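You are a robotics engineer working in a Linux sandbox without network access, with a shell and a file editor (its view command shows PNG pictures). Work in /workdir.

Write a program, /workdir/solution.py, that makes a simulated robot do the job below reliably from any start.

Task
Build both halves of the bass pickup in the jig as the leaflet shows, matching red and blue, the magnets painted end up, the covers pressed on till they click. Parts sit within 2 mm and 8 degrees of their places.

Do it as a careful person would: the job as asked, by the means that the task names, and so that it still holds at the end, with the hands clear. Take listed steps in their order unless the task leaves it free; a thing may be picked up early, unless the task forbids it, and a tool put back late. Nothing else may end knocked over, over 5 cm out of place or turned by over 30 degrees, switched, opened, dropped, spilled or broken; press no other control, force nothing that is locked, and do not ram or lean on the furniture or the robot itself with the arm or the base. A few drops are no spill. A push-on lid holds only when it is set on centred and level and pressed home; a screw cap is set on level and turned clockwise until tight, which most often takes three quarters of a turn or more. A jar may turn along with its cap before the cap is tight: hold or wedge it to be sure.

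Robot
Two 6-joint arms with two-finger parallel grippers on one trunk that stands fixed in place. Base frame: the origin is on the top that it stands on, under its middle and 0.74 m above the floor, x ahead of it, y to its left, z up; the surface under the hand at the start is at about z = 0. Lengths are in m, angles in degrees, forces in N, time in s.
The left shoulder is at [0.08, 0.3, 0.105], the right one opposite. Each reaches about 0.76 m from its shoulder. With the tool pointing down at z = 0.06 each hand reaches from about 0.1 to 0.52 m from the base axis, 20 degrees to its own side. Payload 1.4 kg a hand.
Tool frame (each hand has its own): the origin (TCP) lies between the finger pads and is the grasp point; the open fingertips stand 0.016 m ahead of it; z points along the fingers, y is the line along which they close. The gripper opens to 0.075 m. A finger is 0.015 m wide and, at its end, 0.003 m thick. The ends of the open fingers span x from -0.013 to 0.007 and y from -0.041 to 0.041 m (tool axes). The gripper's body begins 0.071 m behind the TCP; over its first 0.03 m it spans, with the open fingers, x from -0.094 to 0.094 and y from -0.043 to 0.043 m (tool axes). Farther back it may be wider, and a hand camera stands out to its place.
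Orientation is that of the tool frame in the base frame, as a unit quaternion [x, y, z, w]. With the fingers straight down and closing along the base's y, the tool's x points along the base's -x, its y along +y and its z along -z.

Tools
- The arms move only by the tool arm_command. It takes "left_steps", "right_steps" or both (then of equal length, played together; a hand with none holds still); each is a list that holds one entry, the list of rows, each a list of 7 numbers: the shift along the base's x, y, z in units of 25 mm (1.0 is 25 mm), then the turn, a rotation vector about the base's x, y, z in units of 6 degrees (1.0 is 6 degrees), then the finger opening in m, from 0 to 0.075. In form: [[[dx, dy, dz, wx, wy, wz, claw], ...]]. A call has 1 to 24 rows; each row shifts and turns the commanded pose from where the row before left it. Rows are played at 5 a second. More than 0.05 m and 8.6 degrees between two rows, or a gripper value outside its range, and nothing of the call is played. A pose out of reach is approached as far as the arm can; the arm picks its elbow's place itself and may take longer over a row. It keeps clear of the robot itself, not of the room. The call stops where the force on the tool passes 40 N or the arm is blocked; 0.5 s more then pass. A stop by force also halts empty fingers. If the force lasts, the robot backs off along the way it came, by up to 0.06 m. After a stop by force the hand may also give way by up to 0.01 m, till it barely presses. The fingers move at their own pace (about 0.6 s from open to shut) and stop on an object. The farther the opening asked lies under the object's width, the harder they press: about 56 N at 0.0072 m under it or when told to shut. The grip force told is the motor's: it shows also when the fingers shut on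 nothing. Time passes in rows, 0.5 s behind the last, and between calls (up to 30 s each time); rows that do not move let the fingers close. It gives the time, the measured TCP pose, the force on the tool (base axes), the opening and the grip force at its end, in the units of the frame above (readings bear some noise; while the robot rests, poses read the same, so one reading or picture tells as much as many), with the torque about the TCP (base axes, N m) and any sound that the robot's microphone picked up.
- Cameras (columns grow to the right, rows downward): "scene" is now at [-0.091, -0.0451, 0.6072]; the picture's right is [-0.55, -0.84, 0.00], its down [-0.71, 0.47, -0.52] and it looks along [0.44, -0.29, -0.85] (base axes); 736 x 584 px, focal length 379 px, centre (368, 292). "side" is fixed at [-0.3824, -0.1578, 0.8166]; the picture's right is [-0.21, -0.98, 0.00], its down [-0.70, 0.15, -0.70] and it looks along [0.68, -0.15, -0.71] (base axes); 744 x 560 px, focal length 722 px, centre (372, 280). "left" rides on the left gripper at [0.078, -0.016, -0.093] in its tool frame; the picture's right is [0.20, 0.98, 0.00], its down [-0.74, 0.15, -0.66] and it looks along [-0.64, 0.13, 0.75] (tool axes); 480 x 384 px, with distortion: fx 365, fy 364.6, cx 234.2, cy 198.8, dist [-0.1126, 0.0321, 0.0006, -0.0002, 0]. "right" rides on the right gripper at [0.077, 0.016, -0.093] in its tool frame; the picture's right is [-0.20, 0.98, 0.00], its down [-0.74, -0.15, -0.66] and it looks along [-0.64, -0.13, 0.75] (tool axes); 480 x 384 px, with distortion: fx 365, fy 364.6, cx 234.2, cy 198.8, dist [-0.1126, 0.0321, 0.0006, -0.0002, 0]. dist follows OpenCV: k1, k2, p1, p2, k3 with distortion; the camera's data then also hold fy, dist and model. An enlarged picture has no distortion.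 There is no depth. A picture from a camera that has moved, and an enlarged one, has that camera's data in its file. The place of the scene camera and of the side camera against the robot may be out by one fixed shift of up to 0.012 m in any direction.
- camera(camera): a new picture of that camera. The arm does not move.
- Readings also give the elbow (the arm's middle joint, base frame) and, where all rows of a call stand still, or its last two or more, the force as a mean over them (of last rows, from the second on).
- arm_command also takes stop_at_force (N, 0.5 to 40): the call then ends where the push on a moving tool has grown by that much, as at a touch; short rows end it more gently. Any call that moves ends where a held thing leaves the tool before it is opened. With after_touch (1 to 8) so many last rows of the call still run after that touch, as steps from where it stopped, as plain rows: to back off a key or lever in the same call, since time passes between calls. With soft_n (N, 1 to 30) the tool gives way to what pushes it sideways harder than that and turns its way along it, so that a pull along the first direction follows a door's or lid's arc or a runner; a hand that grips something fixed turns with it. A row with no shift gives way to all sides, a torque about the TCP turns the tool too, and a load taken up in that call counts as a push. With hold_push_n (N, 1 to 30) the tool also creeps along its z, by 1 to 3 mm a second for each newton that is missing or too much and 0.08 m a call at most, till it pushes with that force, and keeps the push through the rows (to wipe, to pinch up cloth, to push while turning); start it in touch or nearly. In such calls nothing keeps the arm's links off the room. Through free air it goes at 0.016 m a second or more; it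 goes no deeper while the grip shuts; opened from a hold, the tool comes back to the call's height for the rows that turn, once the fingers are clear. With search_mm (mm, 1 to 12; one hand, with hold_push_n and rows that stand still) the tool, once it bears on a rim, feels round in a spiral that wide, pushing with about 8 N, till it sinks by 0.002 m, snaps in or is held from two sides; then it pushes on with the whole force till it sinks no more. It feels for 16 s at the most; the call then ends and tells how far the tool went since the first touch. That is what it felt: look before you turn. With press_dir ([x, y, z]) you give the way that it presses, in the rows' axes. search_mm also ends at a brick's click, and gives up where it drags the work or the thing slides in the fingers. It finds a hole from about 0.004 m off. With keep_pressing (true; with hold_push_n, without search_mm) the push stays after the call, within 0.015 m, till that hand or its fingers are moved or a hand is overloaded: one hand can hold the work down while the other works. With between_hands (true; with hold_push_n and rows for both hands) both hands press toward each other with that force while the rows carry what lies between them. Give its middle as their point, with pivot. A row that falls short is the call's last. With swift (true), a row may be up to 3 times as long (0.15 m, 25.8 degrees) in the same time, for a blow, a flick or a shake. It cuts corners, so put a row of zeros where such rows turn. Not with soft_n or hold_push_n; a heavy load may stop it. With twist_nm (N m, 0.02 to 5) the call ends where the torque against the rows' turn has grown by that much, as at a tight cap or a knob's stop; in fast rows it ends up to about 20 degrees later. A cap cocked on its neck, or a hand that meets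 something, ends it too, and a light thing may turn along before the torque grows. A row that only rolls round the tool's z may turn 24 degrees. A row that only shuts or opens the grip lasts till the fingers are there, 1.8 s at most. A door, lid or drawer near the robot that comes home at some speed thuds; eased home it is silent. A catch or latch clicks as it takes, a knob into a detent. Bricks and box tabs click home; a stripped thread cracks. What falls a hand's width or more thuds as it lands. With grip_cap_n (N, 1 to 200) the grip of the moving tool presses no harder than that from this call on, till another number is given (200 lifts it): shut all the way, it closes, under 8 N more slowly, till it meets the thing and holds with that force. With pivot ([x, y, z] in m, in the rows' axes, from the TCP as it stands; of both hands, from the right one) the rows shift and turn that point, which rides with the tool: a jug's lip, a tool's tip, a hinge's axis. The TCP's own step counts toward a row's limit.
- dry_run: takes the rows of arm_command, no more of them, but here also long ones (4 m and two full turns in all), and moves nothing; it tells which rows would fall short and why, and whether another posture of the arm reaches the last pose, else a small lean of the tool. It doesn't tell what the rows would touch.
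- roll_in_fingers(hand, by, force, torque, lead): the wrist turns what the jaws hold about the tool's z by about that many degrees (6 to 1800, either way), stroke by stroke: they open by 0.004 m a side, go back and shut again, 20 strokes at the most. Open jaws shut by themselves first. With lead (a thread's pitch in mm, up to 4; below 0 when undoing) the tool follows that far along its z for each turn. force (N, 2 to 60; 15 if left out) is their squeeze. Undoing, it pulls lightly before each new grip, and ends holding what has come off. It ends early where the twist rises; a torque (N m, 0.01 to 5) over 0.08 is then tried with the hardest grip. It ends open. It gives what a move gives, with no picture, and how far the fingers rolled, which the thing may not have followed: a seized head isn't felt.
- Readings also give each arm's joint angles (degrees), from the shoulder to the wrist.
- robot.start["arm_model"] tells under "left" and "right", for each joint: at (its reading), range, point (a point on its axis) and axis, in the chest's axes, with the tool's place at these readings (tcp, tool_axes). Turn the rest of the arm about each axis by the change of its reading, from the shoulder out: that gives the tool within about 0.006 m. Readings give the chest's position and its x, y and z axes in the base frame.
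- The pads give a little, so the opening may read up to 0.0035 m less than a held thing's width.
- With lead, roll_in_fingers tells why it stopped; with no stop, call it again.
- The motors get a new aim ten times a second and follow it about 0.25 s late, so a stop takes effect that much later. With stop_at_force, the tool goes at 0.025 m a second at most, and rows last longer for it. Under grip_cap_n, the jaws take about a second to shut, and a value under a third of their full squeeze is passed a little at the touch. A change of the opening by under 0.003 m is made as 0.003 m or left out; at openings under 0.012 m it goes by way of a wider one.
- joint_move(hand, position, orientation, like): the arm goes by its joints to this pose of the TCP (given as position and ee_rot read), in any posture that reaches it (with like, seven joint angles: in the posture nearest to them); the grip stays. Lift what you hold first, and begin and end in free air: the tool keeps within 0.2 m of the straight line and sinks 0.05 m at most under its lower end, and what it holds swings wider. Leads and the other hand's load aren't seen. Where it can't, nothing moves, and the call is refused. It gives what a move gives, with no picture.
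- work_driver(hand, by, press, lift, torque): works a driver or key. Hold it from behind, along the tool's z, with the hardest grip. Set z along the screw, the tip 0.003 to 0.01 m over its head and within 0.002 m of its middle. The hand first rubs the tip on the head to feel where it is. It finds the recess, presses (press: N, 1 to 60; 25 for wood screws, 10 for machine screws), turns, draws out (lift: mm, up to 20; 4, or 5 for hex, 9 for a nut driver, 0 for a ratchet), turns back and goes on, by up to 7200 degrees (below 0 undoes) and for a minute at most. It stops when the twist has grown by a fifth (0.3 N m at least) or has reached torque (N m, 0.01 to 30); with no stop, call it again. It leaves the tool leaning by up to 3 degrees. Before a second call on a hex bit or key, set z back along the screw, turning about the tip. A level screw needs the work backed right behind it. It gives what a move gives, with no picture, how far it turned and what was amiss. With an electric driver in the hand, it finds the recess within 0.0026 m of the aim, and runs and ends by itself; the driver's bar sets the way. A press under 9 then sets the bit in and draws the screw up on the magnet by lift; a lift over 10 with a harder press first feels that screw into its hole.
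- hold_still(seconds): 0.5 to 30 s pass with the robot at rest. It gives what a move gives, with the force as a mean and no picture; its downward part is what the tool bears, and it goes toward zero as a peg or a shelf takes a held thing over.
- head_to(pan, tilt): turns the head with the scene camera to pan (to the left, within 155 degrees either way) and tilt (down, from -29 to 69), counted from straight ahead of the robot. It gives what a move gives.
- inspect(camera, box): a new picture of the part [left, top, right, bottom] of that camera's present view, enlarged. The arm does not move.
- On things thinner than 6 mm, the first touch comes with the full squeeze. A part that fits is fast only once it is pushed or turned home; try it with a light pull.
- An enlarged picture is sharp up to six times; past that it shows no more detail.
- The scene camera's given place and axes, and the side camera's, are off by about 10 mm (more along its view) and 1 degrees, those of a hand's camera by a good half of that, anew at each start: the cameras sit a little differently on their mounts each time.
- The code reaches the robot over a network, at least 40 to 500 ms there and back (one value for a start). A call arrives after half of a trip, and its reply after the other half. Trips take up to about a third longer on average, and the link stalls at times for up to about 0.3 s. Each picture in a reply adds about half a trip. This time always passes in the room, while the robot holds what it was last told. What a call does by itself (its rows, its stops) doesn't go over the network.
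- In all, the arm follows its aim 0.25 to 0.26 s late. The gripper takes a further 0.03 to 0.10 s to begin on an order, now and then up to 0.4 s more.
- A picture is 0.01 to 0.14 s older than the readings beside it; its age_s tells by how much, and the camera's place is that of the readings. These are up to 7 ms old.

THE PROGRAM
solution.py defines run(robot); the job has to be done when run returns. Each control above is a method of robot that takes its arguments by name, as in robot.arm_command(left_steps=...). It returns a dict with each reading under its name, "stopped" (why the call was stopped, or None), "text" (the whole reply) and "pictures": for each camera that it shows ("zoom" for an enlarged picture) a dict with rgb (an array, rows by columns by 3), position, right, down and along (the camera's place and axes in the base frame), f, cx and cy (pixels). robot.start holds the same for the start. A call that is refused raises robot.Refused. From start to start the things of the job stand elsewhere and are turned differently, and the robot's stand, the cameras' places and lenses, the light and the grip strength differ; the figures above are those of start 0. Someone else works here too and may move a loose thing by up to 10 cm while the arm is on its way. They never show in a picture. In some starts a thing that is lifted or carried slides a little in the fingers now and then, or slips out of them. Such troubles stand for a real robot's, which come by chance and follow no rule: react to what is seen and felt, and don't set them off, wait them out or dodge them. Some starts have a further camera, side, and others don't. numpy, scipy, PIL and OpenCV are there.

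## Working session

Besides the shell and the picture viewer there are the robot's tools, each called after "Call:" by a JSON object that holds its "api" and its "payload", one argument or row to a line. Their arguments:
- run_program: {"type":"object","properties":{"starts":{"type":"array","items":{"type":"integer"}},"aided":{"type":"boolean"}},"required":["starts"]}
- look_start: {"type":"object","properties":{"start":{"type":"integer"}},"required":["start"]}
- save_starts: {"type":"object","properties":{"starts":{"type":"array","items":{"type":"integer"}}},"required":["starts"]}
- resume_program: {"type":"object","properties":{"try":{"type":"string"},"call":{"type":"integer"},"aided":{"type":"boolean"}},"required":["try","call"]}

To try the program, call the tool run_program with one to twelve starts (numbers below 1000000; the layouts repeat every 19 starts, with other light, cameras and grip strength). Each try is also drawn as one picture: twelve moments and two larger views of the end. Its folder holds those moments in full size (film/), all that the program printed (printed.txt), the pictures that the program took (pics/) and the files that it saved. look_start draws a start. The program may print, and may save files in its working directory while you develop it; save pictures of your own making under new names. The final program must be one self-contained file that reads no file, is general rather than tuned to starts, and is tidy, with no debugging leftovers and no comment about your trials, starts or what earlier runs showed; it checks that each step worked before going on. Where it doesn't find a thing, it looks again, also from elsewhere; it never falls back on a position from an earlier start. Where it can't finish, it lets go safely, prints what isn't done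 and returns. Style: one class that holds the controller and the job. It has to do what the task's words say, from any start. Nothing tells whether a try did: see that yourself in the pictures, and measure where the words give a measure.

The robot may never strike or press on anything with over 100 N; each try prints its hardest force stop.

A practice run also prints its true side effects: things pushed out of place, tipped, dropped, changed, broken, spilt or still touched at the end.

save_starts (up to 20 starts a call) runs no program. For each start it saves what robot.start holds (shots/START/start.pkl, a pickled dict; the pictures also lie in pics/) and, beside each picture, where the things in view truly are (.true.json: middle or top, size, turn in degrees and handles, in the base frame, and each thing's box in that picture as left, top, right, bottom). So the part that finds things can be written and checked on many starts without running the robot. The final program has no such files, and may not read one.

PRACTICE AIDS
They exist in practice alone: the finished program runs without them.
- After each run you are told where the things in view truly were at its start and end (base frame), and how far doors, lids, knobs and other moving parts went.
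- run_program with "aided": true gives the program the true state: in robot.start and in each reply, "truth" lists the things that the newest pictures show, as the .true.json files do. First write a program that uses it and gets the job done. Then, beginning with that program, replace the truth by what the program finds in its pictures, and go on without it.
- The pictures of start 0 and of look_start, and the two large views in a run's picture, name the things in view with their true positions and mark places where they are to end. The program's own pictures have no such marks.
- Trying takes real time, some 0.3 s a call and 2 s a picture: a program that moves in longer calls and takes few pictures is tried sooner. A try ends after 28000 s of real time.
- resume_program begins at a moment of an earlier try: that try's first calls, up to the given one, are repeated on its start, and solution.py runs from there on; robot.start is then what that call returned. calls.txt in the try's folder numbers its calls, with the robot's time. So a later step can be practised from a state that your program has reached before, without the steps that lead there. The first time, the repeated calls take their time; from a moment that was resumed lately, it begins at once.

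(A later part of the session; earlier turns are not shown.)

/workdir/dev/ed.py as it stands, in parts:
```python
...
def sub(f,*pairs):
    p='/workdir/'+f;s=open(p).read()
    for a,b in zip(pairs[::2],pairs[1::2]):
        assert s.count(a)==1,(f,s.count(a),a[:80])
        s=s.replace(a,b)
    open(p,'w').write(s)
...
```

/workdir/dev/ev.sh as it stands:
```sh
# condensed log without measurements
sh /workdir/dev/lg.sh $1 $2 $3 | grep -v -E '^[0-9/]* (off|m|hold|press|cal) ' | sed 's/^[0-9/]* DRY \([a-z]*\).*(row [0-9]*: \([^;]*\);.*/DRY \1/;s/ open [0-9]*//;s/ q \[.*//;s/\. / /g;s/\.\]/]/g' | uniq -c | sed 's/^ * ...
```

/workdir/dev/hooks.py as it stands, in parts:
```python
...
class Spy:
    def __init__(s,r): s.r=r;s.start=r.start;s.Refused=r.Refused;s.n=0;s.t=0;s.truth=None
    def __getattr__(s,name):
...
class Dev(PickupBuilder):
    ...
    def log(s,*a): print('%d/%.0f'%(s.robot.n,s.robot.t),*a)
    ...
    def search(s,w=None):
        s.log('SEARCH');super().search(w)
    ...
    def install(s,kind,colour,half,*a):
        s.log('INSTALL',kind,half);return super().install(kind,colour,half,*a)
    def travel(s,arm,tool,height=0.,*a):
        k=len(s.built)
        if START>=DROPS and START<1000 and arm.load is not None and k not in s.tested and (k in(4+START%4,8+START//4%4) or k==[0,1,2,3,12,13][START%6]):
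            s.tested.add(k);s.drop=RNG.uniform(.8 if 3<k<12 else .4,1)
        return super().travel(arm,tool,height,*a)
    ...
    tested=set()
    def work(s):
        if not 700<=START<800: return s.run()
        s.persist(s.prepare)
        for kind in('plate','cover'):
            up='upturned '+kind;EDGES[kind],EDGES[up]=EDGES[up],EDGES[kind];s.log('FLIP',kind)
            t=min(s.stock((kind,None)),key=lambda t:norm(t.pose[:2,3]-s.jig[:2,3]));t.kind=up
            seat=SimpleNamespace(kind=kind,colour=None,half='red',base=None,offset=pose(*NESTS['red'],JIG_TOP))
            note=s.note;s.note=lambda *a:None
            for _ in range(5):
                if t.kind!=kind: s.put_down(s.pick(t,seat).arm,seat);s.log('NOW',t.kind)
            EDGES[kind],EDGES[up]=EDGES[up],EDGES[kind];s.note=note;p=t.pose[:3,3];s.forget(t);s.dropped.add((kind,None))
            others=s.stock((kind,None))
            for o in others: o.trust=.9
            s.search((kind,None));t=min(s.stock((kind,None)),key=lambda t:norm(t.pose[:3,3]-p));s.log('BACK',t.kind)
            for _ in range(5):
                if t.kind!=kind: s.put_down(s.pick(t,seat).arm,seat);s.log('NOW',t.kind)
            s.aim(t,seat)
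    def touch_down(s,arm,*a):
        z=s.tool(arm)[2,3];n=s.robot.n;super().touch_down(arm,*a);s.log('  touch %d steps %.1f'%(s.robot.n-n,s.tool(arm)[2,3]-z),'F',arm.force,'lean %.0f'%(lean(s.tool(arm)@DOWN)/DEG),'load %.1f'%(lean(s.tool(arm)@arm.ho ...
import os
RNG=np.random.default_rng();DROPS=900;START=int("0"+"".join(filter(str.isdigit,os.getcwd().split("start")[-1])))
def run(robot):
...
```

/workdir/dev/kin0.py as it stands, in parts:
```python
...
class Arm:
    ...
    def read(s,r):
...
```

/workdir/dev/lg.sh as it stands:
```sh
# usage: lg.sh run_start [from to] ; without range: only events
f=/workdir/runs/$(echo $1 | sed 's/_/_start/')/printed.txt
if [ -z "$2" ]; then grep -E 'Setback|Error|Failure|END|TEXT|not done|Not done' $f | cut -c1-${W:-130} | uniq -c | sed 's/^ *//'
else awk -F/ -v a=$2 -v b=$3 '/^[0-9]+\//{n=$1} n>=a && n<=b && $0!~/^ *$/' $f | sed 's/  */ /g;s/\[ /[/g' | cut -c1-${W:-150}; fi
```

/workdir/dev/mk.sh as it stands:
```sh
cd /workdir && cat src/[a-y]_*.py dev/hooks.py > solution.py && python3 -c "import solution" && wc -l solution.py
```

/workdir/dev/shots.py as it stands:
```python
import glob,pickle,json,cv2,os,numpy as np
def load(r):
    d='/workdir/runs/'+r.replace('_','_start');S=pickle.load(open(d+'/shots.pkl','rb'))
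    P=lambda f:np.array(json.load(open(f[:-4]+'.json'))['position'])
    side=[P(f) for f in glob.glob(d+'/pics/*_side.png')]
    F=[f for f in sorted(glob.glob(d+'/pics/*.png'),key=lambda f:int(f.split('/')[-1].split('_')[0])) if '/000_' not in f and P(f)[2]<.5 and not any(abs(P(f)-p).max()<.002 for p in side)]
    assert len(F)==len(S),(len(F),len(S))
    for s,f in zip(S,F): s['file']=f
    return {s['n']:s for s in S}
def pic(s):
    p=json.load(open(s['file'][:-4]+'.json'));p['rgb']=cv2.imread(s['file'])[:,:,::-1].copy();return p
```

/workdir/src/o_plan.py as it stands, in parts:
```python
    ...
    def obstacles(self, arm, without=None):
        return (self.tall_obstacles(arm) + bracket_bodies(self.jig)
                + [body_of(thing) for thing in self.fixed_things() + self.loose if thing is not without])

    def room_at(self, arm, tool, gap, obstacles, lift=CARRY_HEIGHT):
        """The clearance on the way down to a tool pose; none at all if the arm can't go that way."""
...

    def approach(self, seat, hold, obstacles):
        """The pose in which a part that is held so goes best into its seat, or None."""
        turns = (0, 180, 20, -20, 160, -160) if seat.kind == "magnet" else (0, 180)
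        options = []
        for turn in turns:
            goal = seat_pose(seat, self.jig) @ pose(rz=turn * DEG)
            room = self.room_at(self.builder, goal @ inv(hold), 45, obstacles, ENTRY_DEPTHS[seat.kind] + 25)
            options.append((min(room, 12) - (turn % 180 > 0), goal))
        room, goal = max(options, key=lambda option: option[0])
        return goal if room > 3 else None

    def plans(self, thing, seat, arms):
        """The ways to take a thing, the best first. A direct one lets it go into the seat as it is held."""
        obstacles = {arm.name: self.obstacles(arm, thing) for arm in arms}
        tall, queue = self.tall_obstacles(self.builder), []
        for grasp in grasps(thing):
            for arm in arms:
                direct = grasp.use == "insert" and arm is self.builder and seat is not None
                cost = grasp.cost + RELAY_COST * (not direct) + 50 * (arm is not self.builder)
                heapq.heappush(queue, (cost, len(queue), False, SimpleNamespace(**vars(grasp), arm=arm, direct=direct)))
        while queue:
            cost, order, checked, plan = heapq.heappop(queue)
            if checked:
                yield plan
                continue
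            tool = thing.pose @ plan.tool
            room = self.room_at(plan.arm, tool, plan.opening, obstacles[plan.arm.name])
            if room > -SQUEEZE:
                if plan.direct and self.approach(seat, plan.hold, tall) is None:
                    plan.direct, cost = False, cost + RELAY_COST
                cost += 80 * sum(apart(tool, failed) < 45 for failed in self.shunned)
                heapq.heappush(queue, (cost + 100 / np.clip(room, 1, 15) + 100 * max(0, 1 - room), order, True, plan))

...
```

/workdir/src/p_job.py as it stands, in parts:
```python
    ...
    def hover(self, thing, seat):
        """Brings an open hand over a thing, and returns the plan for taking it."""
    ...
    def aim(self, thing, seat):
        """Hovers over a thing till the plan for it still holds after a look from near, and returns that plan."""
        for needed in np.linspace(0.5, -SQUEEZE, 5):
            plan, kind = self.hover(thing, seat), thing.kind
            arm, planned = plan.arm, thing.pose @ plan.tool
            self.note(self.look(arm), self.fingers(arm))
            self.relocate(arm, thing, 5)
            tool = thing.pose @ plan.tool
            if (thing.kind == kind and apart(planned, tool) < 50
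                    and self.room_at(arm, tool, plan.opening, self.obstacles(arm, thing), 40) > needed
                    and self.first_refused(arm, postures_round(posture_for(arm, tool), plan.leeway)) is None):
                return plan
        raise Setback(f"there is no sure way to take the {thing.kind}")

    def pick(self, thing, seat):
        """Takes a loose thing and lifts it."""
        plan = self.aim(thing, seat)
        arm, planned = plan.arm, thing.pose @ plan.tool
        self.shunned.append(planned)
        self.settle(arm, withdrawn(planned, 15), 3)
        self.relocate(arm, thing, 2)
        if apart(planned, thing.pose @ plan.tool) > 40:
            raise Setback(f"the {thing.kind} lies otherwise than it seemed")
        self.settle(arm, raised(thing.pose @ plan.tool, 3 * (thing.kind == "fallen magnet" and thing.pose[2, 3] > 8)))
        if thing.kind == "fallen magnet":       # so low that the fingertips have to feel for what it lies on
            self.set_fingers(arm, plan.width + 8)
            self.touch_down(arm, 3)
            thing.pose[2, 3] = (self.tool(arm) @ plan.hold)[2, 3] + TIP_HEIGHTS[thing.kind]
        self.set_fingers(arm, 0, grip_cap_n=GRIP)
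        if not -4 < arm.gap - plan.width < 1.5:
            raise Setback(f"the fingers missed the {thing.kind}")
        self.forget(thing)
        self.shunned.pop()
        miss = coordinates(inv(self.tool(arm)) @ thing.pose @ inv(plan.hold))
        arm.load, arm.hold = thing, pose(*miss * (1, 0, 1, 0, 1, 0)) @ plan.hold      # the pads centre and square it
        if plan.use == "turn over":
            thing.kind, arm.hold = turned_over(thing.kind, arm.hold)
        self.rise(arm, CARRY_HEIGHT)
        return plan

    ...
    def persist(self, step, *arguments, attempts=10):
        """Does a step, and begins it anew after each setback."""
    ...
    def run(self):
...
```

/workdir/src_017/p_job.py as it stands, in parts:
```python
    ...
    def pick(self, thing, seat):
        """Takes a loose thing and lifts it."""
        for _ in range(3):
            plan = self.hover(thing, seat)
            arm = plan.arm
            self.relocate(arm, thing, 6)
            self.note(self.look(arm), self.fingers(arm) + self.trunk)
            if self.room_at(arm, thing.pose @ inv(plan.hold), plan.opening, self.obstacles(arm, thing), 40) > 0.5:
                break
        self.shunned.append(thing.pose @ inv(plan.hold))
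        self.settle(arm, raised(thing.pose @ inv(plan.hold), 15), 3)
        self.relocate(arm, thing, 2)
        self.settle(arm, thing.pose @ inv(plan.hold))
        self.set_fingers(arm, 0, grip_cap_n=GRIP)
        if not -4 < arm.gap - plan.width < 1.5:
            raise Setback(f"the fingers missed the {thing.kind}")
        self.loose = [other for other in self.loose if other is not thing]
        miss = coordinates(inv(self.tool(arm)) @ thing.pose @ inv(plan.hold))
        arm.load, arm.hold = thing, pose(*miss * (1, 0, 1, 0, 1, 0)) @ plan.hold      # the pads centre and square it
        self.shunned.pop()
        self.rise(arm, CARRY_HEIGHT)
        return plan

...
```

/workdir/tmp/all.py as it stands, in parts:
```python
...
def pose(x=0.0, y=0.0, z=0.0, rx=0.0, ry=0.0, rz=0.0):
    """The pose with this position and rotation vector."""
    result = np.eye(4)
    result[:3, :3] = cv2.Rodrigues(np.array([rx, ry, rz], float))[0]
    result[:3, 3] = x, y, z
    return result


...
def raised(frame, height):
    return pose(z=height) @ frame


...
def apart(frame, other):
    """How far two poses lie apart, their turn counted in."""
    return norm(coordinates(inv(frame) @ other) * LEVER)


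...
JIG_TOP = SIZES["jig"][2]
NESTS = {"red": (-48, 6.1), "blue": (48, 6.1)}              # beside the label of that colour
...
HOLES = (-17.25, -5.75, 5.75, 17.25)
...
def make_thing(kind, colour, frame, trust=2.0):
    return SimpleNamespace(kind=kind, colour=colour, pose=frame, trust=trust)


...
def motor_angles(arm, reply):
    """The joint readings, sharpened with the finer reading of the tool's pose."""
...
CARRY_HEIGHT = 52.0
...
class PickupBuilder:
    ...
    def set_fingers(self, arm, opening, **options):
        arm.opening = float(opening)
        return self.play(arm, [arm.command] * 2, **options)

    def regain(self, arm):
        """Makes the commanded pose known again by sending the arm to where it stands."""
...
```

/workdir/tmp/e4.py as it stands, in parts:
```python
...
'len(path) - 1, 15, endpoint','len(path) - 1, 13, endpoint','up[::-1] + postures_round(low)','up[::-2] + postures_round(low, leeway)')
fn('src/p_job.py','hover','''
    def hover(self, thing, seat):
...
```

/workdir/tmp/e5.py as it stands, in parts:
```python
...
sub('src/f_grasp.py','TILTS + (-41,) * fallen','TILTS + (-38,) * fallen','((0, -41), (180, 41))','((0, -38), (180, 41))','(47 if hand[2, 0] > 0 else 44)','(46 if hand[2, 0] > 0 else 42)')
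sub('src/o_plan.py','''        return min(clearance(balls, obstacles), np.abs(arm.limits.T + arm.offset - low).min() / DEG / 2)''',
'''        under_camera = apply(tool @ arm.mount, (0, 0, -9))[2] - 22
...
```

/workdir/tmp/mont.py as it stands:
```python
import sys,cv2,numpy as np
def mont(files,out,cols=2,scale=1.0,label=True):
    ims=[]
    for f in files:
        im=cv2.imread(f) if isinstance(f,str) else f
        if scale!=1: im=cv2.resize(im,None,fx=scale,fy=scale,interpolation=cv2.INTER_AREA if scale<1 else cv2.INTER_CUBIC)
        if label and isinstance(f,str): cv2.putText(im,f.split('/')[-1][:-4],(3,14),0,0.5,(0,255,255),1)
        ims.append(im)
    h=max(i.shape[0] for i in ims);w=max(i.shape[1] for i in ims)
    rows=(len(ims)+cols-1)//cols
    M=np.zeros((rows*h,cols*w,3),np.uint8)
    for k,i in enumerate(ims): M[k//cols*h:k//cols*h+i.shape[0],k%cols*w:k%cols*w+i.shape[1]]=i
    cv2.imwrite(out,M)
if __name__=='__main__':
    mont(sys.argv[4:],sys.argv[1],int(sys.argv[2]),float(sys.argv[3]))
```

Call:
{"api": "run_program", "payload": {
  "starts": [700,703,705,707],
  "aided": true
}}

```text
start 700: the program ran to its end; ended at 59 s after 27 calls; force stops 0; side effects: none; picture: runs/030_start700/film.png
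truly, at the start (base frame, m): base plate middle [0.316, 0.138, 0.004], turned -165.0 degrees; red coil middle [0.25, -0.301, 0.007], turned -31.0 degrees; red magnet middle [0.173, 0.021, 0.009], turned -121.0 degrees; red magnet middle [0.154, -0.042, 0.015], turned -49.0 degrees; red magnet middle [0.258, -0.05, 0.009], turned 27.0 degrees; red magnet middle [0.364, -0.08, 0.009], turned 93.0 degrees; base plate middle [0.735, -0.313, 0.004], turned -12.0 degrees; blue coil middle [0.517, -0.258, 0.007], turned 54.0 degrees; blue magnet middle [0.301, -0.215, 0.009], turned -149.0 degrees; blue magnet middle [0.568, -0.213, 0.009], turned -178.0 degrees; blue magnet middle [0.489, -0.406, 0.015], turned -37.0 degrees; blue magnet middle [0.662, -0.219, 0.009], turned 58.0 degrees; pickup cover middle [0.426, -0.034, 0.006], turned 5.0 degrees; pickup cover middle [0.338, -0.367, 0.006], turned -97.0 degrees; magnet holder middle [0.476, -0.396, 0.006], turned -37.0 degrees; magnet holder middle [0.165, -0.055, 0.006], turned -49.0 degrees
truly, at the end (base frame, m): base plate middle [0.302, 0.187, 0.004], turned -165.0 degrees; red coil middle [0.25, -0.301, 0.007], turned -31.0 degrees; red magnet middle [0.173, 0.021, 0.009], turned -121.0 degrees; red magnet middle [0.154, -0.042, 0.015], turned -49.0 degrees; red magnet middle [0.258, -0.05, 0.009], turned 27.0 degrees; red magnet middle [0.364, -0.08, 0.009], turned 93.0 degrees; base plate middle [0.735, -0.313, 0.004], turned -12.0 degrees; blue coil middle [0.517, -0.258, 0.007], turned 54.0 degrees; blue magnet middle [0.301, -0.215, 0.009], turned -149.0 degrees; blue magnet middle [0.568, -0.213, 0.009], turned -178.0 degrees; blue magnet middle [0.662, -0.219, 0.009], turned 58.0 degrees; pickup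 cover middle [0.426, -0.034, 0.006], turned 5.0 degrees; pickup cover middle [0.338, -0.367, 0.006], turned -97.0 degrees; magnet holder middle [0.165, -0.055, 0.006], turned -49.0 degrees; pickup leaflet middle [0.601, 0.018, 0.133], turned -46.0 degrees

start 703: the program ran to its end; ended at 85 s after 40 calls; force stops 0; side effects: pu base red is still touched; picture: runs/030_start703/film.png
truly, at the start (base frame, m): base plate middle [0.421, -0.049, 0.004], turned 35.0 degrees; red coil middle [0.226, -0.214, 0.007], turned -162.0 degrees; red magnet middle [0.162, -0.035, 0.009], turned 161.0 degrees; red magnet middle [0.101, -0.073, 0.015], turned -45.0 degrees; red magnet middle [0.192, -0.154, 0.009], turned -77.0 degrees; red magnet middle [0.231, -0.085, 0.009], turned 158.0 degrees; base plate middle [0.436, -0.515, 0.004], turned 118.0 degrees; blue coil middle [0.463, -0.119, 0.007], turned -75.0 degrees; blue magnet middle [0.481, -0.275, 0.009], turned -99.0 degrees; blue magnet middle [0.348, -0.292, 0.009], turned -130.0 degrees; blue magnet middle [0.621, -0.275, 0.009], turned 18.0 degrees; blue magnet middle [0.564, -0.418, 0.009], turned -43.0 degrees; pickup cover middle [0.298, -0.003, 0.006], turned -119.0 degrees; pickup cover middle [0.567, -0.178, 0.006], turned 9.0 degrees; magnet holder middle [0.479, -0.349, 0.006], turned -45.0 degrees; pickup leaflet middle [0.571, 0.041, 0.133], turned -44.0 degrees
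truly, at the end (base frame, m): base plate middle [0.423, -0.047, 0.004], turned 34.0 degrees; red coil middle [0.226, -0.214, 0.007], turned -162.0 degrees; red magnet middle [0.162, -0.035, 0.009], turned 161.0 degrees; red magnet middle [0.101, -0.073, 0.015], turned -45.0 degrees; red magnet middle [0.192, -0.154, 0.009], turned -77.0 degrees; red magnet middle [0.231, -0.085, 0.009], turned 158.0 degrees; base plate middle [0.436, -0.515, 0.004], turned 118.0 degrees; blue coil middle [0.463, -0.119, 0.007], turned -75.0 degrees; blue magnet middle [0.481, -0.275, 0.009], turned -99.0 degrees; blue magnet middle [0.348, -0.292, 0.009], turned -130.0 degrees; blue magnet middle [0.621, -0.275, 0.009], turned 18.0 degrees; blue magnet middle [0.564, -0.418, 0.009], turned -43.0 degrees; pickup cover middle [0.298, -0.003, 0.006], turned -119.0 degrees; pickup cover middle [0.567, -0.178, 0.006], turned 9.0 degrees; pickup leaflet middle [0.571, 0.041, 0.133], turned -44.0 degrees; magnet holder middle [0.113, -0.085, 0.006], turned -45.0 degrees

start 705: the program ran to its end; ended at 243 s after 123 calls; force stops 0; side effects: none; picture: runs/030_start705/film.png
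truly, at the start (base frame, m): base plate middle [0.236, -0.354, 0.004], turned 60.0 degrees; red coil middle [0.41, -0.23, 0.007], turned -46.0 degrees; red magnet middle [0.105, -0.032, 0.009], turned -127.0 degrees; red magnet middle [0.191, 0.045, 0.009], turned -122.0 degrees; red magnet middle [0.335, -0.098, 0.009], turned 123.0 degrees; base plate middle [0.363, -0.434, 0.004], turned 86.0 degrees; blue coil middle [0.523, -0.532, 0.007], turned -123.0 degrees; blue magnet middle [0.397, -0.271, 0.009], turned -13.0 degrees; blue magnet middle [0.421, -0.363, 0.015], turned -22.0 degrees; blue magnet middle [0.547, -0.423, 0.009], turned 99.0 degrees; blue magnet middle [0.597, -0.485, 0.009], turned -87.0 degrees; pickup cover middle [0.171, -0.069, 0.006], turned -3.0 degrees; pickup cover middle [0.483, -0.286, 0.006], turned 32.0 degrees; pickup leaflet middle [0.477, -0.042, 0.133], turned -45.0 degrees; magnet holder middle [0.436, -0.369, 0.006], turned -22.0 degrees; magnet holder middle [0.104, -0.115, 0.006], turned -45.0 degrees
truly, at the end (base frame, m): base plate middle [0.268, -0.37, 0.004], turned -20.0 degrees; red coil middle [0.41, -0.23, 0.007], turned -46.0 degrees; red magnet middle [0.105, -0.032, 0.009], turned -127.0 degrees; red magnet middle [0.191, 0.045, 0.009], turned -122.0 degrees; red magnet middle [0.221, -0.13, 0.009], turned -176.0 degrees; red magnet middle [0.335, -0.098, 0.009], turned 123.0 degrees; base plate middle [0.363, -0.434, 0.004], turned 86.0 degrees; blue coil middle [0.523, -0.532, 0.007], turned -123.0 degrees; blue magnet middle [0.397, -0.271, 0.009], turned -13.0 degrees; blue magnet middle [0.421, -0.363, 0.015], turned -22.0 degrees; blue magnet middle [0.547, -0.423, 0.009], turned 99.0 degrees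; blue magnet middle [0.597, -0.485, 0.009], turned -87.0 degrees; pickup cover middle [0.194, -0.085, 0.006], turned 30.0 degrees; pickup cover middle [0.483, -0.286, 0.006], turned 32.0 degrees; magnet holder middle [0.104, -0.115, 0.006], turned -45.0 degrees; pickup leaflet middle [0.477, -0.042, 0.133], turned -45.0 degrees

start 707: the program ran to its end; ended at 383 s after 236 calls; force stops 0; side effects: pu cover red is still touched; picture: runs/030_start707/film.png
truly, at the start (base frame, m): base plate middle [0.626, 0.249, 0.004], turned 6.0 degrees; red coil middle [0.521, 0.173, 0.007], turned 56.0 degrees; red magnet middle [0.342, 0.339, 0.009], turned 136.0 degrees; red magnet middle [0.396, 0.236, 0.015], turned -133.0 degrees; red magnet middle [0.373, 0.212, 0.015], turned -133.0 degrees; red magnet middle [0.179, 0.285, 0.009], turned 104.0 degrees; base plate middle [0.399, 0.062, 0.004], turned -18.0 degrees; blue coil middle [0.142, 0.144, 0.007], turned -3.0 degrees; blue magnet middle [0.11, 0.086, 0.009], turned -157.0 degrees; blue magnet middle [0.232, -0.089, 0.015], turned -163.0 degrees; blue magnet middle [0.199, -0.099, 0.015], turned -163.0 degrees; blue magnet middle [-0.056, 0.057, 0.009], turned -155.0 degrees; pickup cover middle [0.331, -0.034, 0.006], turned 176.0 degrees; pickup cover middle [0.236, 0.249, 0.006], turned -7.0 degrees; magnet holder middle [0.385, 0.224, 0.006], turned -133.0 degrees; magnet holder middle [0.216, -0.094, 0.006], turned -163.0 degrees
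truly, at the end (base frame, m): base plate middle [0.626, 0.249, 0.004], turned 6.0 degrees; red coil middle [0.521, 0.173, 0.007], turned 56.0 degrees; red magnet middle [0.342, 0.339, 0.009], turned 136.0 degrees; red magnet middle [0.396, 0.236, 0.015], turned -133.0 degrees; red magnet middle [0.373, 0.212, 0.015], turned -133.0 degrees; red magnet middle [0.179, 0.285, 0.009], turned 104.0 degrees; base plate middle [0.422, 0.135, 0.004], turned 5.0 degrees; blue coil middle [0.142, 0.144, 0.007], turned -3.0 degrees; blue magnet middle [0.11, 0.086, 0.009], turned -157.0 degrees; blue magnet middle [0.232, -0.089, 0.015], turned -163.0 degrees; blue magnet middle [0.199, -0.099, 0.015], turned -163.0 degrees; blue magnet middle [-0.056, 0.057, 0.009], turned -155.0 degrees; pickup cover middle [0.029, 0.136, 0.094], turned 118.0 degrees; pickup cover middle [0.236, 0.249, 0.006], turned -7.0 degrees; magnet holder middle [0.216, -0.094, 0.006], turned -163.0 degrees; magnet holder middle [0.385, 0.224, 0.006], turned -133.0 degrees
```

```bash
cd /workdir && for s in 700 703 705 707; do echo == $s; sh dev/ev.sh 030_$s 20 999 | grep -v -E '^ *(File|\^|~|try|return|self|super|if|s\.)' | cut -c1-140; done
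```

```text
== 700
20/46 FLIP plate
22/52 hover upturned plate [320.3 141.8 0 ] right TURN OVER tilt 44 cost 10
24/52 reloc 0.82 0.82 [7.3 0.9 3.2 0 0 0.9] upt z 3.2 true [316, 138, 0, 0] -165.0 0
27/58 reloc 0.25 0.53 [-0 -0 0 0 0 -0] upt z 3.2 true [302, 187, 0, 0] -165.0 0
Traceback (most recent call last):
raise Setback(f"the {thing.kind} {reason}")
<run_path>.Setback: the upturned plate is not where it was
27/58 END built 0 real 108 cpu 24
== 703
20/44 FLIP plate
30/67 hover upturned plate [434.5 -58.1 0 ] left TURN OVER tilt 44 cost 10
32/67 reloc 0.93 0.45 [1.9 -0.1 -2.2 0 0 -0.7] upt z -2.2 true [421, -49, 0, 0] 35.0 0
35/72 reloc 0.75 1.00 [1.7 -1.9 -0.4 0 0 -0.1] pla z -2.6 true [421, -49, 0, 0] 35.0 0
Traceback (most recent call last):
thing.kind, arm.hold = turned_over(thing.kind, arm.hold)
result = QUARTER_TURNS[kind]
KeyError: 'plate'
40/84 END built 0 real 139 cpu 28
== 705
20/10 found _hol(429,-359,0|1.7) _hol(102,-96,0|1.6) _cov(478,-276,0|1.7) _cov(171,-52,0|1.7) rcoi(407,-219,0|1.7) bcoi(510,-522,0|1.7) _pla
27/46 FLIP plate
29/50 hover upturned plate [227.3 -338.2 0 ] right MOVE tilt 0 cost 60
31/50 reloc 0.71 0.88 [-1.6 -4.2 -4 -1.3 5.2 -0.6] pla z -4.0 true [236, -354, 0, 0] 60.0 0
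33/55 hover plate [230 -341.8 -4 ] right direct tilt 5 cost 0
35/55 reloc 0.81 [-0.6 0.9 1.4 0.4 -1.1 0.5] pla z -2.6 true [236, -354, 0, 0] 60.0 0
38/58 reloc 0.84 [-1 0.3 1.6 0.9 -4.1 0.1] pla z -0.9 true [236, -354, 0, 0] 60.0 0
50/79 touch 3 steps -6.5 F [0.4 0.1 5.7] lean 2 load 1.1
52/84 put down [258 -360.4 0 ]
52/84 NOW plate
52/84 SEARCH
81/130 found _pla(259,-355,0|1.7)
81/130 BACK plate
83/162 hover plate [258.9 -355 0 ] right direct tilt 0 cost 0
85/162 reloc 0.74 0.86 [-0.4 -0.1 0 0 0 0.2] pla z 0.0 true [268, -370, 0, 0] -20.0 0
86/162 FLIP cover
88/172 hover upturned cover [170.6 -51.5 0 ] right MOVE tilt 0 cost 60
90/172 reloc 0.99 [-3.5 4.4 3.2 0 0 -0.1] upt z 3.2 true [171, -69, 0, 0] -3.0 0
93/175 reloc 0.98 [-0.2 -0.2 0.1 0 0 -0.1] upt z 3.4 true [171, -69, 0, 0] -3.0 0
105/207 touch 1 steps 0.1 F [0.4 1.3 5.8] lean 1 load 0.3
107/211 put down [119.4 61.4 0 ]
107/211 NOW upturned cover
110/217 hover upturned cover [119.4 61.4 0 ] right TURN OVER tilt 44 cost 10
112/217 reloc 0.88 0.90 [1.9 -4 4.3 0 0 0.3] upt z 4.3 true [124, 38, 0, 0] 52.0 0
115/222 reloc 0.82 0.22 [0 1.2 1.2 0 0 0.2] upt z 5.4 true [124, 38, 0, 0] 52.0 0
123/242 TEXT stopped in row 19 (right hand): the held thing left the tool; the commanded pose is now the measured one
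Traceback (most recent call last):
reply = self.play(arm, commands + [commands[-1]] + [commands[-1] - lag / 2] * rests)
r=super().play(arm,c,**k);s.moves and s.moves[-1]['plays'].append((c,arm.motors))
raise Setback(f"the {arm.name} arm stopped: {reply['stopped']}")
<run_path>.Setback: the right arm stopped: stopped in row 19 (right hand): the held thing left the tool; the commanded pose is now the measu
123/242 END built 0 real 440 cpu 104
== 707
20/10 found _hol(384,230,0|1.7) _hol(214,-88,0|1.5) _cov(235,256,0|1.6) _cov(331,-29,0|1.6) rcoi(520,178,0|1.5) bcoi(140,150,0|1.8) _pla(398
28/42 FLIP plate
31/50 hover upturned plate [397.8 67.9 0 ] left TURN OVER tilt 44 cost 10
33/50 reloc 0.90 0.37 [2.8 -2 -5.3 0 0 0.1] upt z -5.3 true [399, 62, 0, 0] -18.0 0
36/58 hover upturned plate [395.8 70.7 -5.3] left MOVE tilt 0 cost 60
38/58 reloc 0.80 [-5.1 2.9 -0.5 0 0 0.1] upt z -5.8 true [399, 62, 0, 0] -18.0 0
41/62 reloc 0.80 [4.7 0.8 4.2 0 0 -0.5] upt z -1.6 true [399, 62, 0, 0] -18.0 0
61/94 touch 2 steps -5.6 F [-0.9 0 3.4] lean 2 load 0.4
63/98 put down [420.6 140 0 ]
63/98 NOW upturned plate
66/105 hover upturned plate [420.6 140 0 ] left TURN OVER tilt 44 cost 10
68/105 reloc 0.97 0.51 [-0 -2.5 -4.8 0 0 -0.7] upt z -4.8 true [423, 134, 0, 0] 5.0 0
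71/114 hover upturned plate [420.4 142.5 -4.8] left MOVE tilt 0 cost 60
73/114 reloc 0.98 [0.1 3 2.6 0 0 0.8] upt z -2.2 true [423, 134, 0, 0] 5.0 0
76/118 reloc 0.92 [-0.8 0.4 -1.1 0 0 -0.2] upt z -3.3 true [423, 134, 0, 0] 5.0 0
88/136 touch 2 steps -6.2 F [1.1 0.7 2.2] lean 2 load 0.7
90/140 put down [421 141.1 0 ]
90/140 NOW upturned plate
93/147 hover upturned plate [421 141.1 0 ] left TURN OVER tilt 44 cost 10
95/147 reloc 0.96 0.47 [0.6 -4.2 -4.8 0 0 -0.4] upt z -4.8 true [423, 136, 0, 0] 5.0 0
98/156 hover upturned plate [420 145.3 -4.8] left MOVE tilt 0 cost 60
100/156 reloc 0.95 [-0.6 4.5 2.7 0 0 0.6] upt z -2.1 true [423, 136, 0, 0] 5.0 0
103/160 reloc 0.86 [0.3 0.3 -1.8 0 0 0.3] upt z -3.9 true [423, 136, 0, 0] 5.0 0
121/187 touch 3 steps -6.8 F [-1.8 0.2 2.7] lean 2 load 1.2
123/191 put down [420.5 140.9 0 ]
123/191 NOW upturned plate
126/198 hover upturned plate [420.5 140.9 0 ] left TURN OVER tilt 44 cost 10
128/198 reloc 0.95 0.48 [-0 -3.8 -4.9 0 0 -0.3] upt z -4.9 true [423, 137, 0, 0] 5.0 0
131/207 hover upturned plate [420.3 144.7 -4.9] left MOVE tilt 0 cost 60
133/207 reloc 0.94 [-0.4 3 2.2 0 0 0.8] upt z -2.7 true [423, 137, 0, 0] 5.0 0
136/210 reloc 0.85 [0.8 0.5 -1.2 0 0 0.3] upt z -3.9 true [423, 137, 0, 0] 5.0 0
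153/236 touch 3 steps -7.9 F [-2.8 0 3.3] lean 2 load 0.8
155/240 put down [418.6 139.8 0 ]
155/240 NOW upturned plate
158/247 hover upturned plate [418.6 139.8 0 ] left TURN OVER tilt 44 cost 10
160/247 reloc 0.99 0.49 [-1 -4.1 -5.2 0 0 -0.4] upt z -5.2 true [422, 135, 0, 0] 5.0 0
163/256 hover upturned plate [419.2 144 -5.2] left MOVE tilt 0 cost 60
165/256 reloc 0.96 [-0.3 3.9 3.3 0 0 0.5] upt z -1.9 true [422, 135, 0, 0] 5.0 0
168/259 reloc 0.91 [0.2 0.7 -1.1 0 0 -0.2] upt z -3.0 true [422, 135, 0, 0] 5.0 0
180/277 touch 2 steps -6.7 F [-0.2 -1.2 3.9] lean 2 load 0.9
182/281 put down [419.9 139.5 0 ]
182/281 NOW upturned plate
182/281 SEARCH
190/306 found _pla(435,143,-12|1.7)
192/306 BACK plate
194/316 hover plate [434.5 143 -12.5] left direct tilt 0 cost 0
196/316 reloc 0.86 [-1.3 -0.3 -1.3 0 0 -0.5] pla z -1.3 true [422, 135, 0, 0] 5.0 0
197/316 FLIP cover
199/322 hover upturned cover [330.6 -28.6 0 ] left MOVE tilt 0 cost 60
201/322 reloc 0.97 [-4.1 -1.6 -0.5 0 0 -0.1] upt z -0.5 true [331, -34, 0, 0] 176.0 0
204/326 reloc 0.93 [0.3 -0.2 0.4 0 0 -0 ] upt z -0.1 true [331, -34, 0, 0] 176.0 0
218/348 touch 2 steps -2.5 F [-0.6 1.5 2.5] lean 1 load 0.1
220/352 put down [120.2 -19.9 0 ]
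220/352 NOW upturned cover
223/359 hover upturned cover [120.2 -19.9 0 ] left TURN OVER tilt 44 cost 10
225/359 reloc 0.99 0.99 [2.5 1.2 2.2 0 0 0.6] upt z 2.2 true [126, -26, 0, 0] 161.0 0
228/363 reloc 0.98 0.36 [-1.2 -1.6 0.7 0 0 0.6] upt z 2.9 true [126, -26, 0, 0] 161.0 0
236/383 TEXT left hand out of reach, approached as far as the arm can: row 14 (row 14: the arm would meet the robot's body; short by 0.003 m
Traceback (most recent call last):
reply = self.play(arm, commands + [commands[-1]] + [commands[-1] - lag / 2] * rests)
r=super().play(arm,c,**k);s.moves and s.moves[-1]['plays'].append((c,arm.motors))
raise Setback(f"the {arm.name} arm could not follow")
<run_path>.Setback: the left arm could not follow
236/383 END built 0 real 580 cpu 63
```

```bash
cd /workdir && for s in 028_946 029_959 029_961 029_965; do echo == $s; f=runs/$(echo $s | sed 's/_/_start/'); grep -n -B3 -A3 'TEST drop' $f/printed.txt | tail -7 | cut -c1-170; grep INSTALL $f/printed.txt | wc -l; done; head -5 runs/029_start959/calls.txt | cut -c1-150; ls runs/029_start959/film | tail -4; cat dev/view.py dev/tools.py
```

```text
== 028_946
183-584/936  hover cover [313.3 233.9   0. ] left direct tilt 0 open 52 cost 0 q [ 20.   8. 107.  64.  90. -45.]
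184-586/936   reloc 0.99 [-0.  -0.1 -1.1  0.   0.   0. ] cov z -1.1 true [330, 231, 0, 0] -65.0 0
185-589/940   reloc 0.99 [-0.4  1.   0.3  0.   0.  -0. ] cov z -0.8 true [330, 231, 0, 0] -65.0 0
186:Setback: TEST drop row 4 at [-52.6   8.7  74. ]
187-601/959 SEARCH
188-609/1004  found _cov(350,227,2|1.2)
189-613/1025  hover cover [415.2 -80.8   0. ] left direct tilt 18 open 52 cost 11 q [46. 57. 31. 74. 90.  0.]
14
== 029_959
218-609/982  hover cover [274.5 -13.4   0. ] left direct tilt 0 open 52 cost 0 q [53. 28. 82. 70. 89. 58.]
219-611/982   reloc 0.96 [-0.2 -0.2  2.2  0.   0.   0. ] cov z 2.2 true [263, -13, 0, 0] -175.0 0
220-614/986   reloc 0.93 [-1.1  1.2 -0.   0.   0.  -0.1] cov z 2.2 true [263, -13, 0, 0] -175.0 0
221:Setback: TEST drop row 8 at [45.6  6.6 79.1]
222-624/1004 SEARCH
223-654/1034  found _cov(349,67,0|1.2)
224-657/1071  hover cover [349.   66.9   0. ] left direct tilt 0 open 52 cost 0 q [ 49.  23.  90.  68.  90. -70.]
15
== 029_961
20-64/90   reloc 0.86 [0.2 0.  0.2 0.  0.  0.3] pla z 0.2 true [189, 101, 0, 0] -71.0 0
21-67/94   reloc 0.84 [-1.9  0.7  1.2  0.   0.   0.7] pla z 1.4 true [189, 101, 0, 0] -71.0 0
22-78/115     off [-14.   57.6   3.2] travel
23:Setback: TEST drop row 21 at [-1.3 36.8 73.6]
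24-82/120 SEARCH
25-93/148     off [-6.  -2.5 11.1] park
26-157/237  cal left 1 0.97 [-0.2  0.6  0.3 -6.6  0.6  1.2] [-33.  -11.2  -4.5] [ 75.9  -9.7 -85.7]
2
== 029_965
262-818/1565  hover cover [417.  -80.9   0. ] left direct tilt 18 open 52 cost 11 q [47. 58. 28. 76. 90.  1.]
263-820/1565   reloc 0.98 [ 0.1 -0.   1.8  0.   0.   0. ] cov z 1.8 true [424, -81, 0, 0] 135.0 0
264-823/1569   reloc 0.99 [ 1.6  0.9 -1.8  0.   0.  -0.1] cov z -0.1 true [424, -81, 0, 0] 135.0 0
265:Setback: TEST drop row 8 at [44.4  5.4 77.3]
266-837/1594 SEARCH
267-848/1653     off [-7.5 -1.7  6.8] park
268-866/1654  found _cov(355,-28,0|1.2)
15
1 4.3 s arm_command
2 8.6 s arm_command
3 9.8 s head_to
4 10.0 s camera
5 10.3 s inspect
08_968s.png
09_1212s.png
10_1369s.png
11_1589s.png
import sys,pickle,glob,cv2,numpy as np
sys.path.insert(0,'/workdir/tmp');from mont import mont
# usage: view.py scale cols run:n1,n2 ...
import os
if os.path.exists('/workdir/tmp/a.png'): os.remove('/workdir/tmp/a.png')
sys.path.insert(0,'/workdir/dev');from shots import load
sc=float(sys.argv[1]);ims=[]
for a in sys.argv[3:]:
    r,ns=a.split(':');S=load(r)
    for n in ns.split(','):
        raw=n.endswith('r');n=int(n.rstrip('r'));im=cv2.imread(S[n]['file']);im=cv2.resize(im,None,fx=sc,fy=sc,interpolation=cv2.INTER_AREA if sc<1 else cv2.INTER_CUBIC);s=S.get(n,dict(fits=[],tag=''))
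        for k,f in enumerate([] if raw else s['fits']):
            for u in f['px']: cv2.circle(im,tuple(int(x) for x in np.clip(((u+.5)*sc-.5)*16,-1e6,1e6)),12,[(0,255,0),(255,255,0),(255,0,255),(0,255,255)][k%4],-1,cv2.LINE_AA,4)
        cv2.putText(im,'%s:%d %s %s'%(r,n,s['tag'].split(' ')[-1],' '.join('%.2f'%f['share'] for f in s['fits'][:4])),(3,12),0,.4,(0,255,255),1);ims.append(im)
mont(ims,'/workdir/tmp/a.png',int(sys.argv[2]))
import sys,glob,pickle,json,os
sys.path[:0]=['/workdir/tmp','/workdir/dev']
from mont import mont
_s=''.join(open(_f).read() for _f in sorted(glob.glob('/workdir/src/[a-y]_*.py')));open('/workdir/tmp/all.py','w').write(_s);exec(compile(_s,'/workdir/tmp/all.py','exec'))
np.set_printoptions(precision=2,suppress=True,linewidth=200)
U=np.array([1,1,1,1/DEG,1/DEG,1/DEG])
def drawv(view,items,s=1,blockers=(),crop=None):
    im=cv2.resize(np.clip(view.rgb[:,:,::-1],0,255).astype(np.uint8),None,fx=s,fy=s,interpolation=cv2.INTER_CUBIC)
    cols=[(0,255,0),(255,255,0),(255,0,255),(0,255,255)];al=[]
    for k,(T,model) in enumerate(items):
        P=apply(T,model(inv(T)[:3,3])[:,:3]);P=P[~hidden(P,blockers)]
        for u in project(view,P):
            cv2.circle(im,tuple(int(x) for x in ((u+.5)*s-.5)*16),12,cols[k%4],-1,cv2.LINE_AA,4);al.append(u*s)
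    if crop:
        c=np.clip(np.mean(al,0)-np.array(crop)/2,0,np.array(im.shape[1::-1])-crop).astype(int);im=im[c[1]:c[1]+crop[1],c[0]:c[0]+crop[0]].copy()
    return im
def shape_fit(groups,model,d,keys,reps=3,spread=(50,50,50,.3,.3,.3)):
    """groups: list of dict(items=[(view,arg)],T,anchor); model(eye,d,arg)"""
    from scipy.optimize._numdiff import approx_derivative
    d=dict(d);nk=len(keys)
    for rep in range(reps):
        obs=[]
        for gi,g in enumerate(groups):
            eye=inv(g['T'])[:3,3]
            for v,arg in g['items']:
                e,vis=model(eye,d,arg);e=moved(e,g['T']);px,ac,ok=find_edges(v,e,max(2,(reps-rep)*2))
                obs.append((gi,v,arg,eye,px,ac,ok&vis&in_picture(v,project(v,e[:,:3]))))
        def res(x):
            dd=dict(d,**dict(zip(keys,x)));r=[];Ts=[g['T']@pose(*x[nk+6*i:][:6]/[1,1,1,100,100,100]) for i,g in enumerate(groups)]
            for gi,v,arg,eye,px,ac,ok in obs: r.append(((project(v,apply(Ts[gi],model(eye,dd,arg)[0][:,:3]))-px)*ac).sum(1)[ok])
            return np.concatenate(r+[coordinates(inv(g['anchor'])@T)/spread*.3 for g,T in zip(groups,Ts)])
        sp=np.zeros((sum(o[-1].sum() for o in obs)+6*len(groups),nk+6*len(groups)));sp[:,:nk]=1;k=0
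        for o in obs: sp[k:k+o[-1].sum(),nk+6*o[0]:][:,:6]=1;k+=o[-1].sum()
        for i in range(len(groups)): sp[k+6*i:k+6*i+6,nk+6*i:][:,:6]=1
        jac=lambda x:approx_derivative(res,x,method='2-point',abs_step=1e-4,sparsity=sp).toarray()
        r=least_squares(res,np.r_[[d[k] for k in keys],np.zeros(6*len(groups))],jac=jac,loss='cauchy',f_scale=.5*(reps-rep),max_nfev=15)
        d.update(zip(keys,r.x))
        for i,g in enumerate(groups): g['T']=g['T']@pose(*r.x[nk+6*i:][:6]/[1,1,1,100,100,100])
    print({k:round(float(v),2) for k,v in d.items()},'med',np.median(np.abs(r.fun)).round(3),'inl',(np.abs(r.fun)<.7).mean().round(2))
    return d
def show(s,scale=1.0,crop=None,fits=None):
    v=make_view(s['pic']);v.rgb=s['pic']['rgb']
    im=cv2.resize(v.rgb[:,:,::-1],None,fx=scale,fy=scale,interpolation=cv2.INTER_CUBIC);al=[]
    for k,f in enumerate((s['fits'] if fits is None else fits).values()):
        for u in f['px']:
            cv2.circle(im,tuple(int(x) for x in ((u+.5)*scale-.5)*16),12,[(0,255,0),(255,255,0),(255,0,255),(0,255,255)][k%4],-1,cv2.LINE_AA,4)
            if k==0: al.append(u*scale)
    if crop:
        c=np.clip((np.mean(al,0) if al else np.array(im.shape[1::-1])/2)-np.array(crop)/2,0,np.array(im.shape[1::-1])-crop).astype(int);im=im[c[1]:c[1]+crop[1],c[0]:c[0]+crop[0]].copy()
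    cv2.putText(im,'%.0f %s'%(s['t'],s['tag']),(3,14),0,.5,(0,255,255),1)
    return im
from shots import load,pic
def sview(s):
    v=make_view(pic(s));v.pose=s["cam"];return v
def over(s,items,sc=1.):
    v=make_view(pic(s));v.pose=s['cam'];im=cv2.resize(cv2.imread(s['file']),None,fx=sc,fy=sc)
    for k,t in enumerate(items):
        P=apply(t.pose,edges_of(t)(apply(inv(t.pose),v.pose[:3,3]))[:,:3])
        for u in project(v,apply(inv(v.pose),P)): cv2.circle(im,tuple(int(x) for x in ((u+.5)*sc-.5)*16),12,[(0,255,0),(255,255,0),(255,0,255)][k%3],-1,cv2.LINE_AA,4)
    return im
```

```bash
cd /workdir && python3 - <<'EOF'
exec(open('dev/ed.py').read())
sub('src/p_job.py','''            plan, kind = self.hover(thing, seat), thing.kind
''','''            plan = self.hover(thing, seat)
''','if (thing.kind == kind and apart','if (thing.kind == plan.kind and apart',
'        if apart(planned, thing.pose @ plan.tool) > 40:','        if thing.kind != plan.kind or apart(planned, thing.pose @ plan.tool) > 40:',
'self.room_at(arm, tool, plan.opening, self.obstacles(arm, thing), 40) > needed','self.room_for(plan, thing, self.obstacles(arm, thing), 40) > needed')
sub('src/o_plan.py','''                heapq.heappush(queue, (cost, len(queue), False, SimpleNamespace(**vars(grasp), arm=arm, direct=direct)))
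''','''                plan = SimpleNamespace(**vars(grasp), kind=thing.kind, arm=arm, direct=direct)
                heapq.heappush(queue, (cost, len(queue), False, plan))
''','''            tool = thing.pose @ plan.tool
            room = self.room_at(plan.arm, tool, plan.opening, obstacles[plan.arm.name])
''','''            tool, room = thing.pose @ plan.tool, self.room_for(plan, thing, obstacles[plan.arm.name])
''','''    def approach(self''','''    def room_for(self, plan, thing, obstacles, lift=CARRY_HEIGHT):
        """The clearance of a grasp. Where the thing seems to lie under the table's level, so does the table."""
        tool = raised(thing.pose, max(0, -thing.pose[2, 3])) @ plan.tool
        return self.room_at(plan.arm, tool, plan.opening, obstacles, lift)

    def approach(self''')
s=open('dev/hooks.py').read()
a=s.index("    def work(s):");b=s.index("    def touch_down(s")
s=s[:a]+'''    pre=()
    def work(s):
        now=s.robot.r.start
        if now.get('t',9)>1:
            k={946:12,959:13,961:0,965:13}[START];now=s.robot.hold_still(seconds=1)
            for arm in s.arms: arm.command=motor_angles(arm,now)
            for arm in s.arms: s.regain(arm);s.set_fingers(arm,75)
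            N=lambda h,x,z:pose(*NESTS[h],JIG_TOP+z)@pose(x)
            s.built=([make_thing('plate',None,N(h,0,0)) for h in NESTS]+[make_thing('coil',h,N(h,0,3)) for h in NESTS]+[make_thing('magnet',h,N(h,x,3)) for h in NESTS for x in HOLES]+[make_thing('cover',None,N(h,0,8)) for h in NESTS])[:k]
            s.pre=list(s.built);s.persist(s.prepare);s.prepare=lambda:None;s.outdated=True
            s.loose=[t for t in s.loose if t.trust>1.4]
        return s.run()
'''+s[b:]
s=s.replace("        s.log('INSTALL',kind,half);","        if s.pre: return s.pre.pop(0)\n        s.log('INSTALL',kind,half);")
s=s.replace("s.start=r.start;","s.start=r.start if r.start.get('t',9)<1 else pickle.load(open('/workdir/shots/%d/start.pkl'%START,'rb'));")
s=s.replace("if START>=DROPS and START<1000 and","if s.robot.r.start.get('t',9)<1 and START>=DROPS and START<1000 and")
s=s.replace('''int("0"+"".join(filter(str.isdigit,os.getcwd().split("start")[-1])))''','''int(re.search(r"start(\\d+)",os.getcwd()+"start0")[1])''')
open('dev/hooks.py','w').write(s)
EOF
sh dev/mk.sh; python3 dev/lint.py; for p in 028_start946:601 029_start959:624 029_start961:82 029_start965:837; do sed -n "${p#*:}p" runs/${p%:*}/calls.txt; done
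```

```text
2030 solution.py
unused local leaflet_edges eye
unused local measure goal
1897 lines; longest 126 ; over 125: 3
601 958.7 s arm_command
624 1004.3 s arm_command
82 120.5 s arm_command
837 1594.4 s arm_command
```

Call:
{"api": "save_starts", "payload": {
  "starts": [946,959,961,965]
}}

```text
shots/946: start.pkl, pics/000_scene.true.json, pics/000_right.true.json, pics/000_left.true.json, pics/000_side.true.json
shots/959: start.pkl, pics/000_scene.true.json, pics/000_right.true.json, pics/000_left.true.json, pics/000_side.true.json
shots/961: start.pkl, pics/000_scene.true.json, pics/000_right.true.json, pics/000_left.true.json, pics/000_side.true.json
shots/965: start.pkl, pics/000_scene.true.json, pics/000_right.true.json, pics/000_left.true.json, pics/000_side.true.json
```

Call:
{"api": "resume_program", "payload": {
  "try": "029_start961",
  "call": 82,
  "aided": true
}}

```text
start 961: the program ran to its end; ended at 1762 s after 1167 calls; force stops 0; side effects: none; picture: runs/032_start961/film.png
truly, at the start (base frame, m): base plate middle [0.189, 0.101, 0.004], turned -71.0 degrees; red coil middle [0.161, -0.294, 0.007], turned -119.0 degrees; red magnet middle [0.234, 0.026, 0.009], turned -69.0 degrees; red magnet middle [0.206, 0.018, 0.009], turned -145.0 degrees; red magnet middle [0.228, -0.038, 0.009], turned 117.0 degrees; red magnet middle [0.425, -0.012, 0.009], turned -143.0 degrees; base plate middle [0.456, -0.138, 0.004], turned -46.0 degrees; blue coil middle [0.469, -0.045, 0.007], turned -54.0 degrees; blue magnet middle [0.497, -0.088, 0.009], turned 128.0 degrees; blue magnet middle [0.475, -0.277, 0.009], turned 27.0 degrees; blue magnet middle [0.533, -0.332, 0.009], turned -79.0 degrees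; blue magnet middle [0.61, -0.343, 0.009], turned 103.0 degrees; pickup cover middle [0.288, -0.01, 0.006], turned -42.0 degrees; pickup cover middle [0.385, -0.059, 0.006], turned 93.0 degrees; magnet holder middle [0.479, -0.349, 0.006], turned -45.0 degrees; magnet holder middle [0.175, -0.045, 0.006], turned -45.0 degrees
truly, at the end (base frame, m): base plate middle [0.297, -0.297, 0.004], turned 1.0 degrees; red coil middle [0.323, -0.132, 0.028], turned 136.0 degrees; red magnet middle [0.328, -0.136, 0.03], turned -115.0 degrees; red magnet middle [0.336, -0.144, 0.03], turned 172.0 degrees; red magnet middle [0.311, -0.12, 0.03], turned 74.0 degrees; red magnet middle [0.319, -0.128, 0.03], turned -178.0 degrees; base plate middle [0.323, -0.132, 0.022], turned 135.0 degrees; blue coil middle [0.391, -0.199, 0.027], turned 134.0 degrees; blue magnet middle [0.387, -0.195, 0.027], turned 89.0 degrees; blue magnet middle [0.379, -0.186, 0.027], turned -22.0 degrees; blue magnet middle [0.395, -0.203, 0.027], turned -124.0 degrees; blue magnet middle [0.37, -0.303, 0.004], turned 88.0 degrees; pickup cover middle [0.288, -0.01, 0.006], turned -42.0 degrees; pickup cover middle [0.392, -0.199, 0.024], turned 135.0 degrees; magnet holder middle [0.479, -0.349, 0.006], turned -45.0 degrees; magnet holder middle [0.175, -0.045, 0.006], turned -45.0 degrees
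```

Call:
{"api": "resume_program", "payload": {
  "try": "029_start959",
  "call": 624,
  "aided": true
}}

```text
start 959: the program ran to its end; ended at 1637 s after 334 calls; force stops 0; side effects: pu cover blue on the floor; picture: runs/033_start959/film.png
truly, at the start (base frame, m): base plate middle [0.343, 0.091, 0.004], turned 150.0 degrees; red coil middle [0.474, 0.229, 0.007], turned 39.0 degrees; red magnet middle [0.499, 0.319, 0.009], turned -69.0 degrees; red magnet middle [0.566, 0.345, 0.009], turned 80.0 degrees; red magnet middle [0.429, 0.373, 0.015], turned -136.0 degrees; red magnet middle [0.257, 0.387, 0.009], turned -151.0 degrees; base plate middle [0.236, 0.059, 0.004], turned -127.0 degrees; blue coil middle [0.437, 0.138, 0.007], turned -160.0 degrees; blue magnet middle [0.23, 0.239, 0.009], turned -154.0 degrees; blue magnet middle [0.239, 0.053, 0.012], turned 98.0 degrees; blue magnet middle [0.108, 0.188, 0.015], turned -119.0 degrees; blue magnet middle [0.05, 0.085, 0.009], turned 170.0 degrees; pickup cover middle [0.293, 0.486, 0.006], turned -147.0 degrees; pickup cover middle [0.263, -0.013, 0.006], turned -175.0 degrees; magnet holder middle [0.441, 0.385, 0.006], turned -136.0 degrees; pickup leaflet middle [0.554, 0.029, 0.133], turned -132.0 degrees
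truly, at the end (base frame, m): base plate middle [0.363, 0.242, 0.022], turned -135.0 degrees; red magnet middle [0.367, 0.247, 0.03], turned 148.0 degrees; red magnet middle [0.35, 0.23, 0.03], turned 119.0 degrees; red magnet middle [0.358, 0.238, 0.03], turned -113.0 degrees; base plate middle [0.295, 0.174, 0.022], turned 45.0 degrees; blue coil middle [0.295, 0.173, 0.028], turned -135.0 degrees; blue magnet middle [0.307, 0.185, 0.03], turned 63.0 degrees; blue magnet middle [0.292, 0.169, 0.03], turned 146.0 degrees; blue magnet middle [0.3, 0.177, 0.03], turned 106.0 degrees; blue magnet middle [0.283, 0.161, 0.03], turned 0.0 degrees; pickup cover middle [0.363, 0.242, 0.032], turned -135.0 degrees; pickup cover middle [1.003, 1.071, -0.734], turned 79.0 degrees; magnet holder middle [0.116, 0.202, 0.006], turned -119.0 degrees; magnet holder middle [0.441, 0.385, 0.006], turned -136.0 degrees
```

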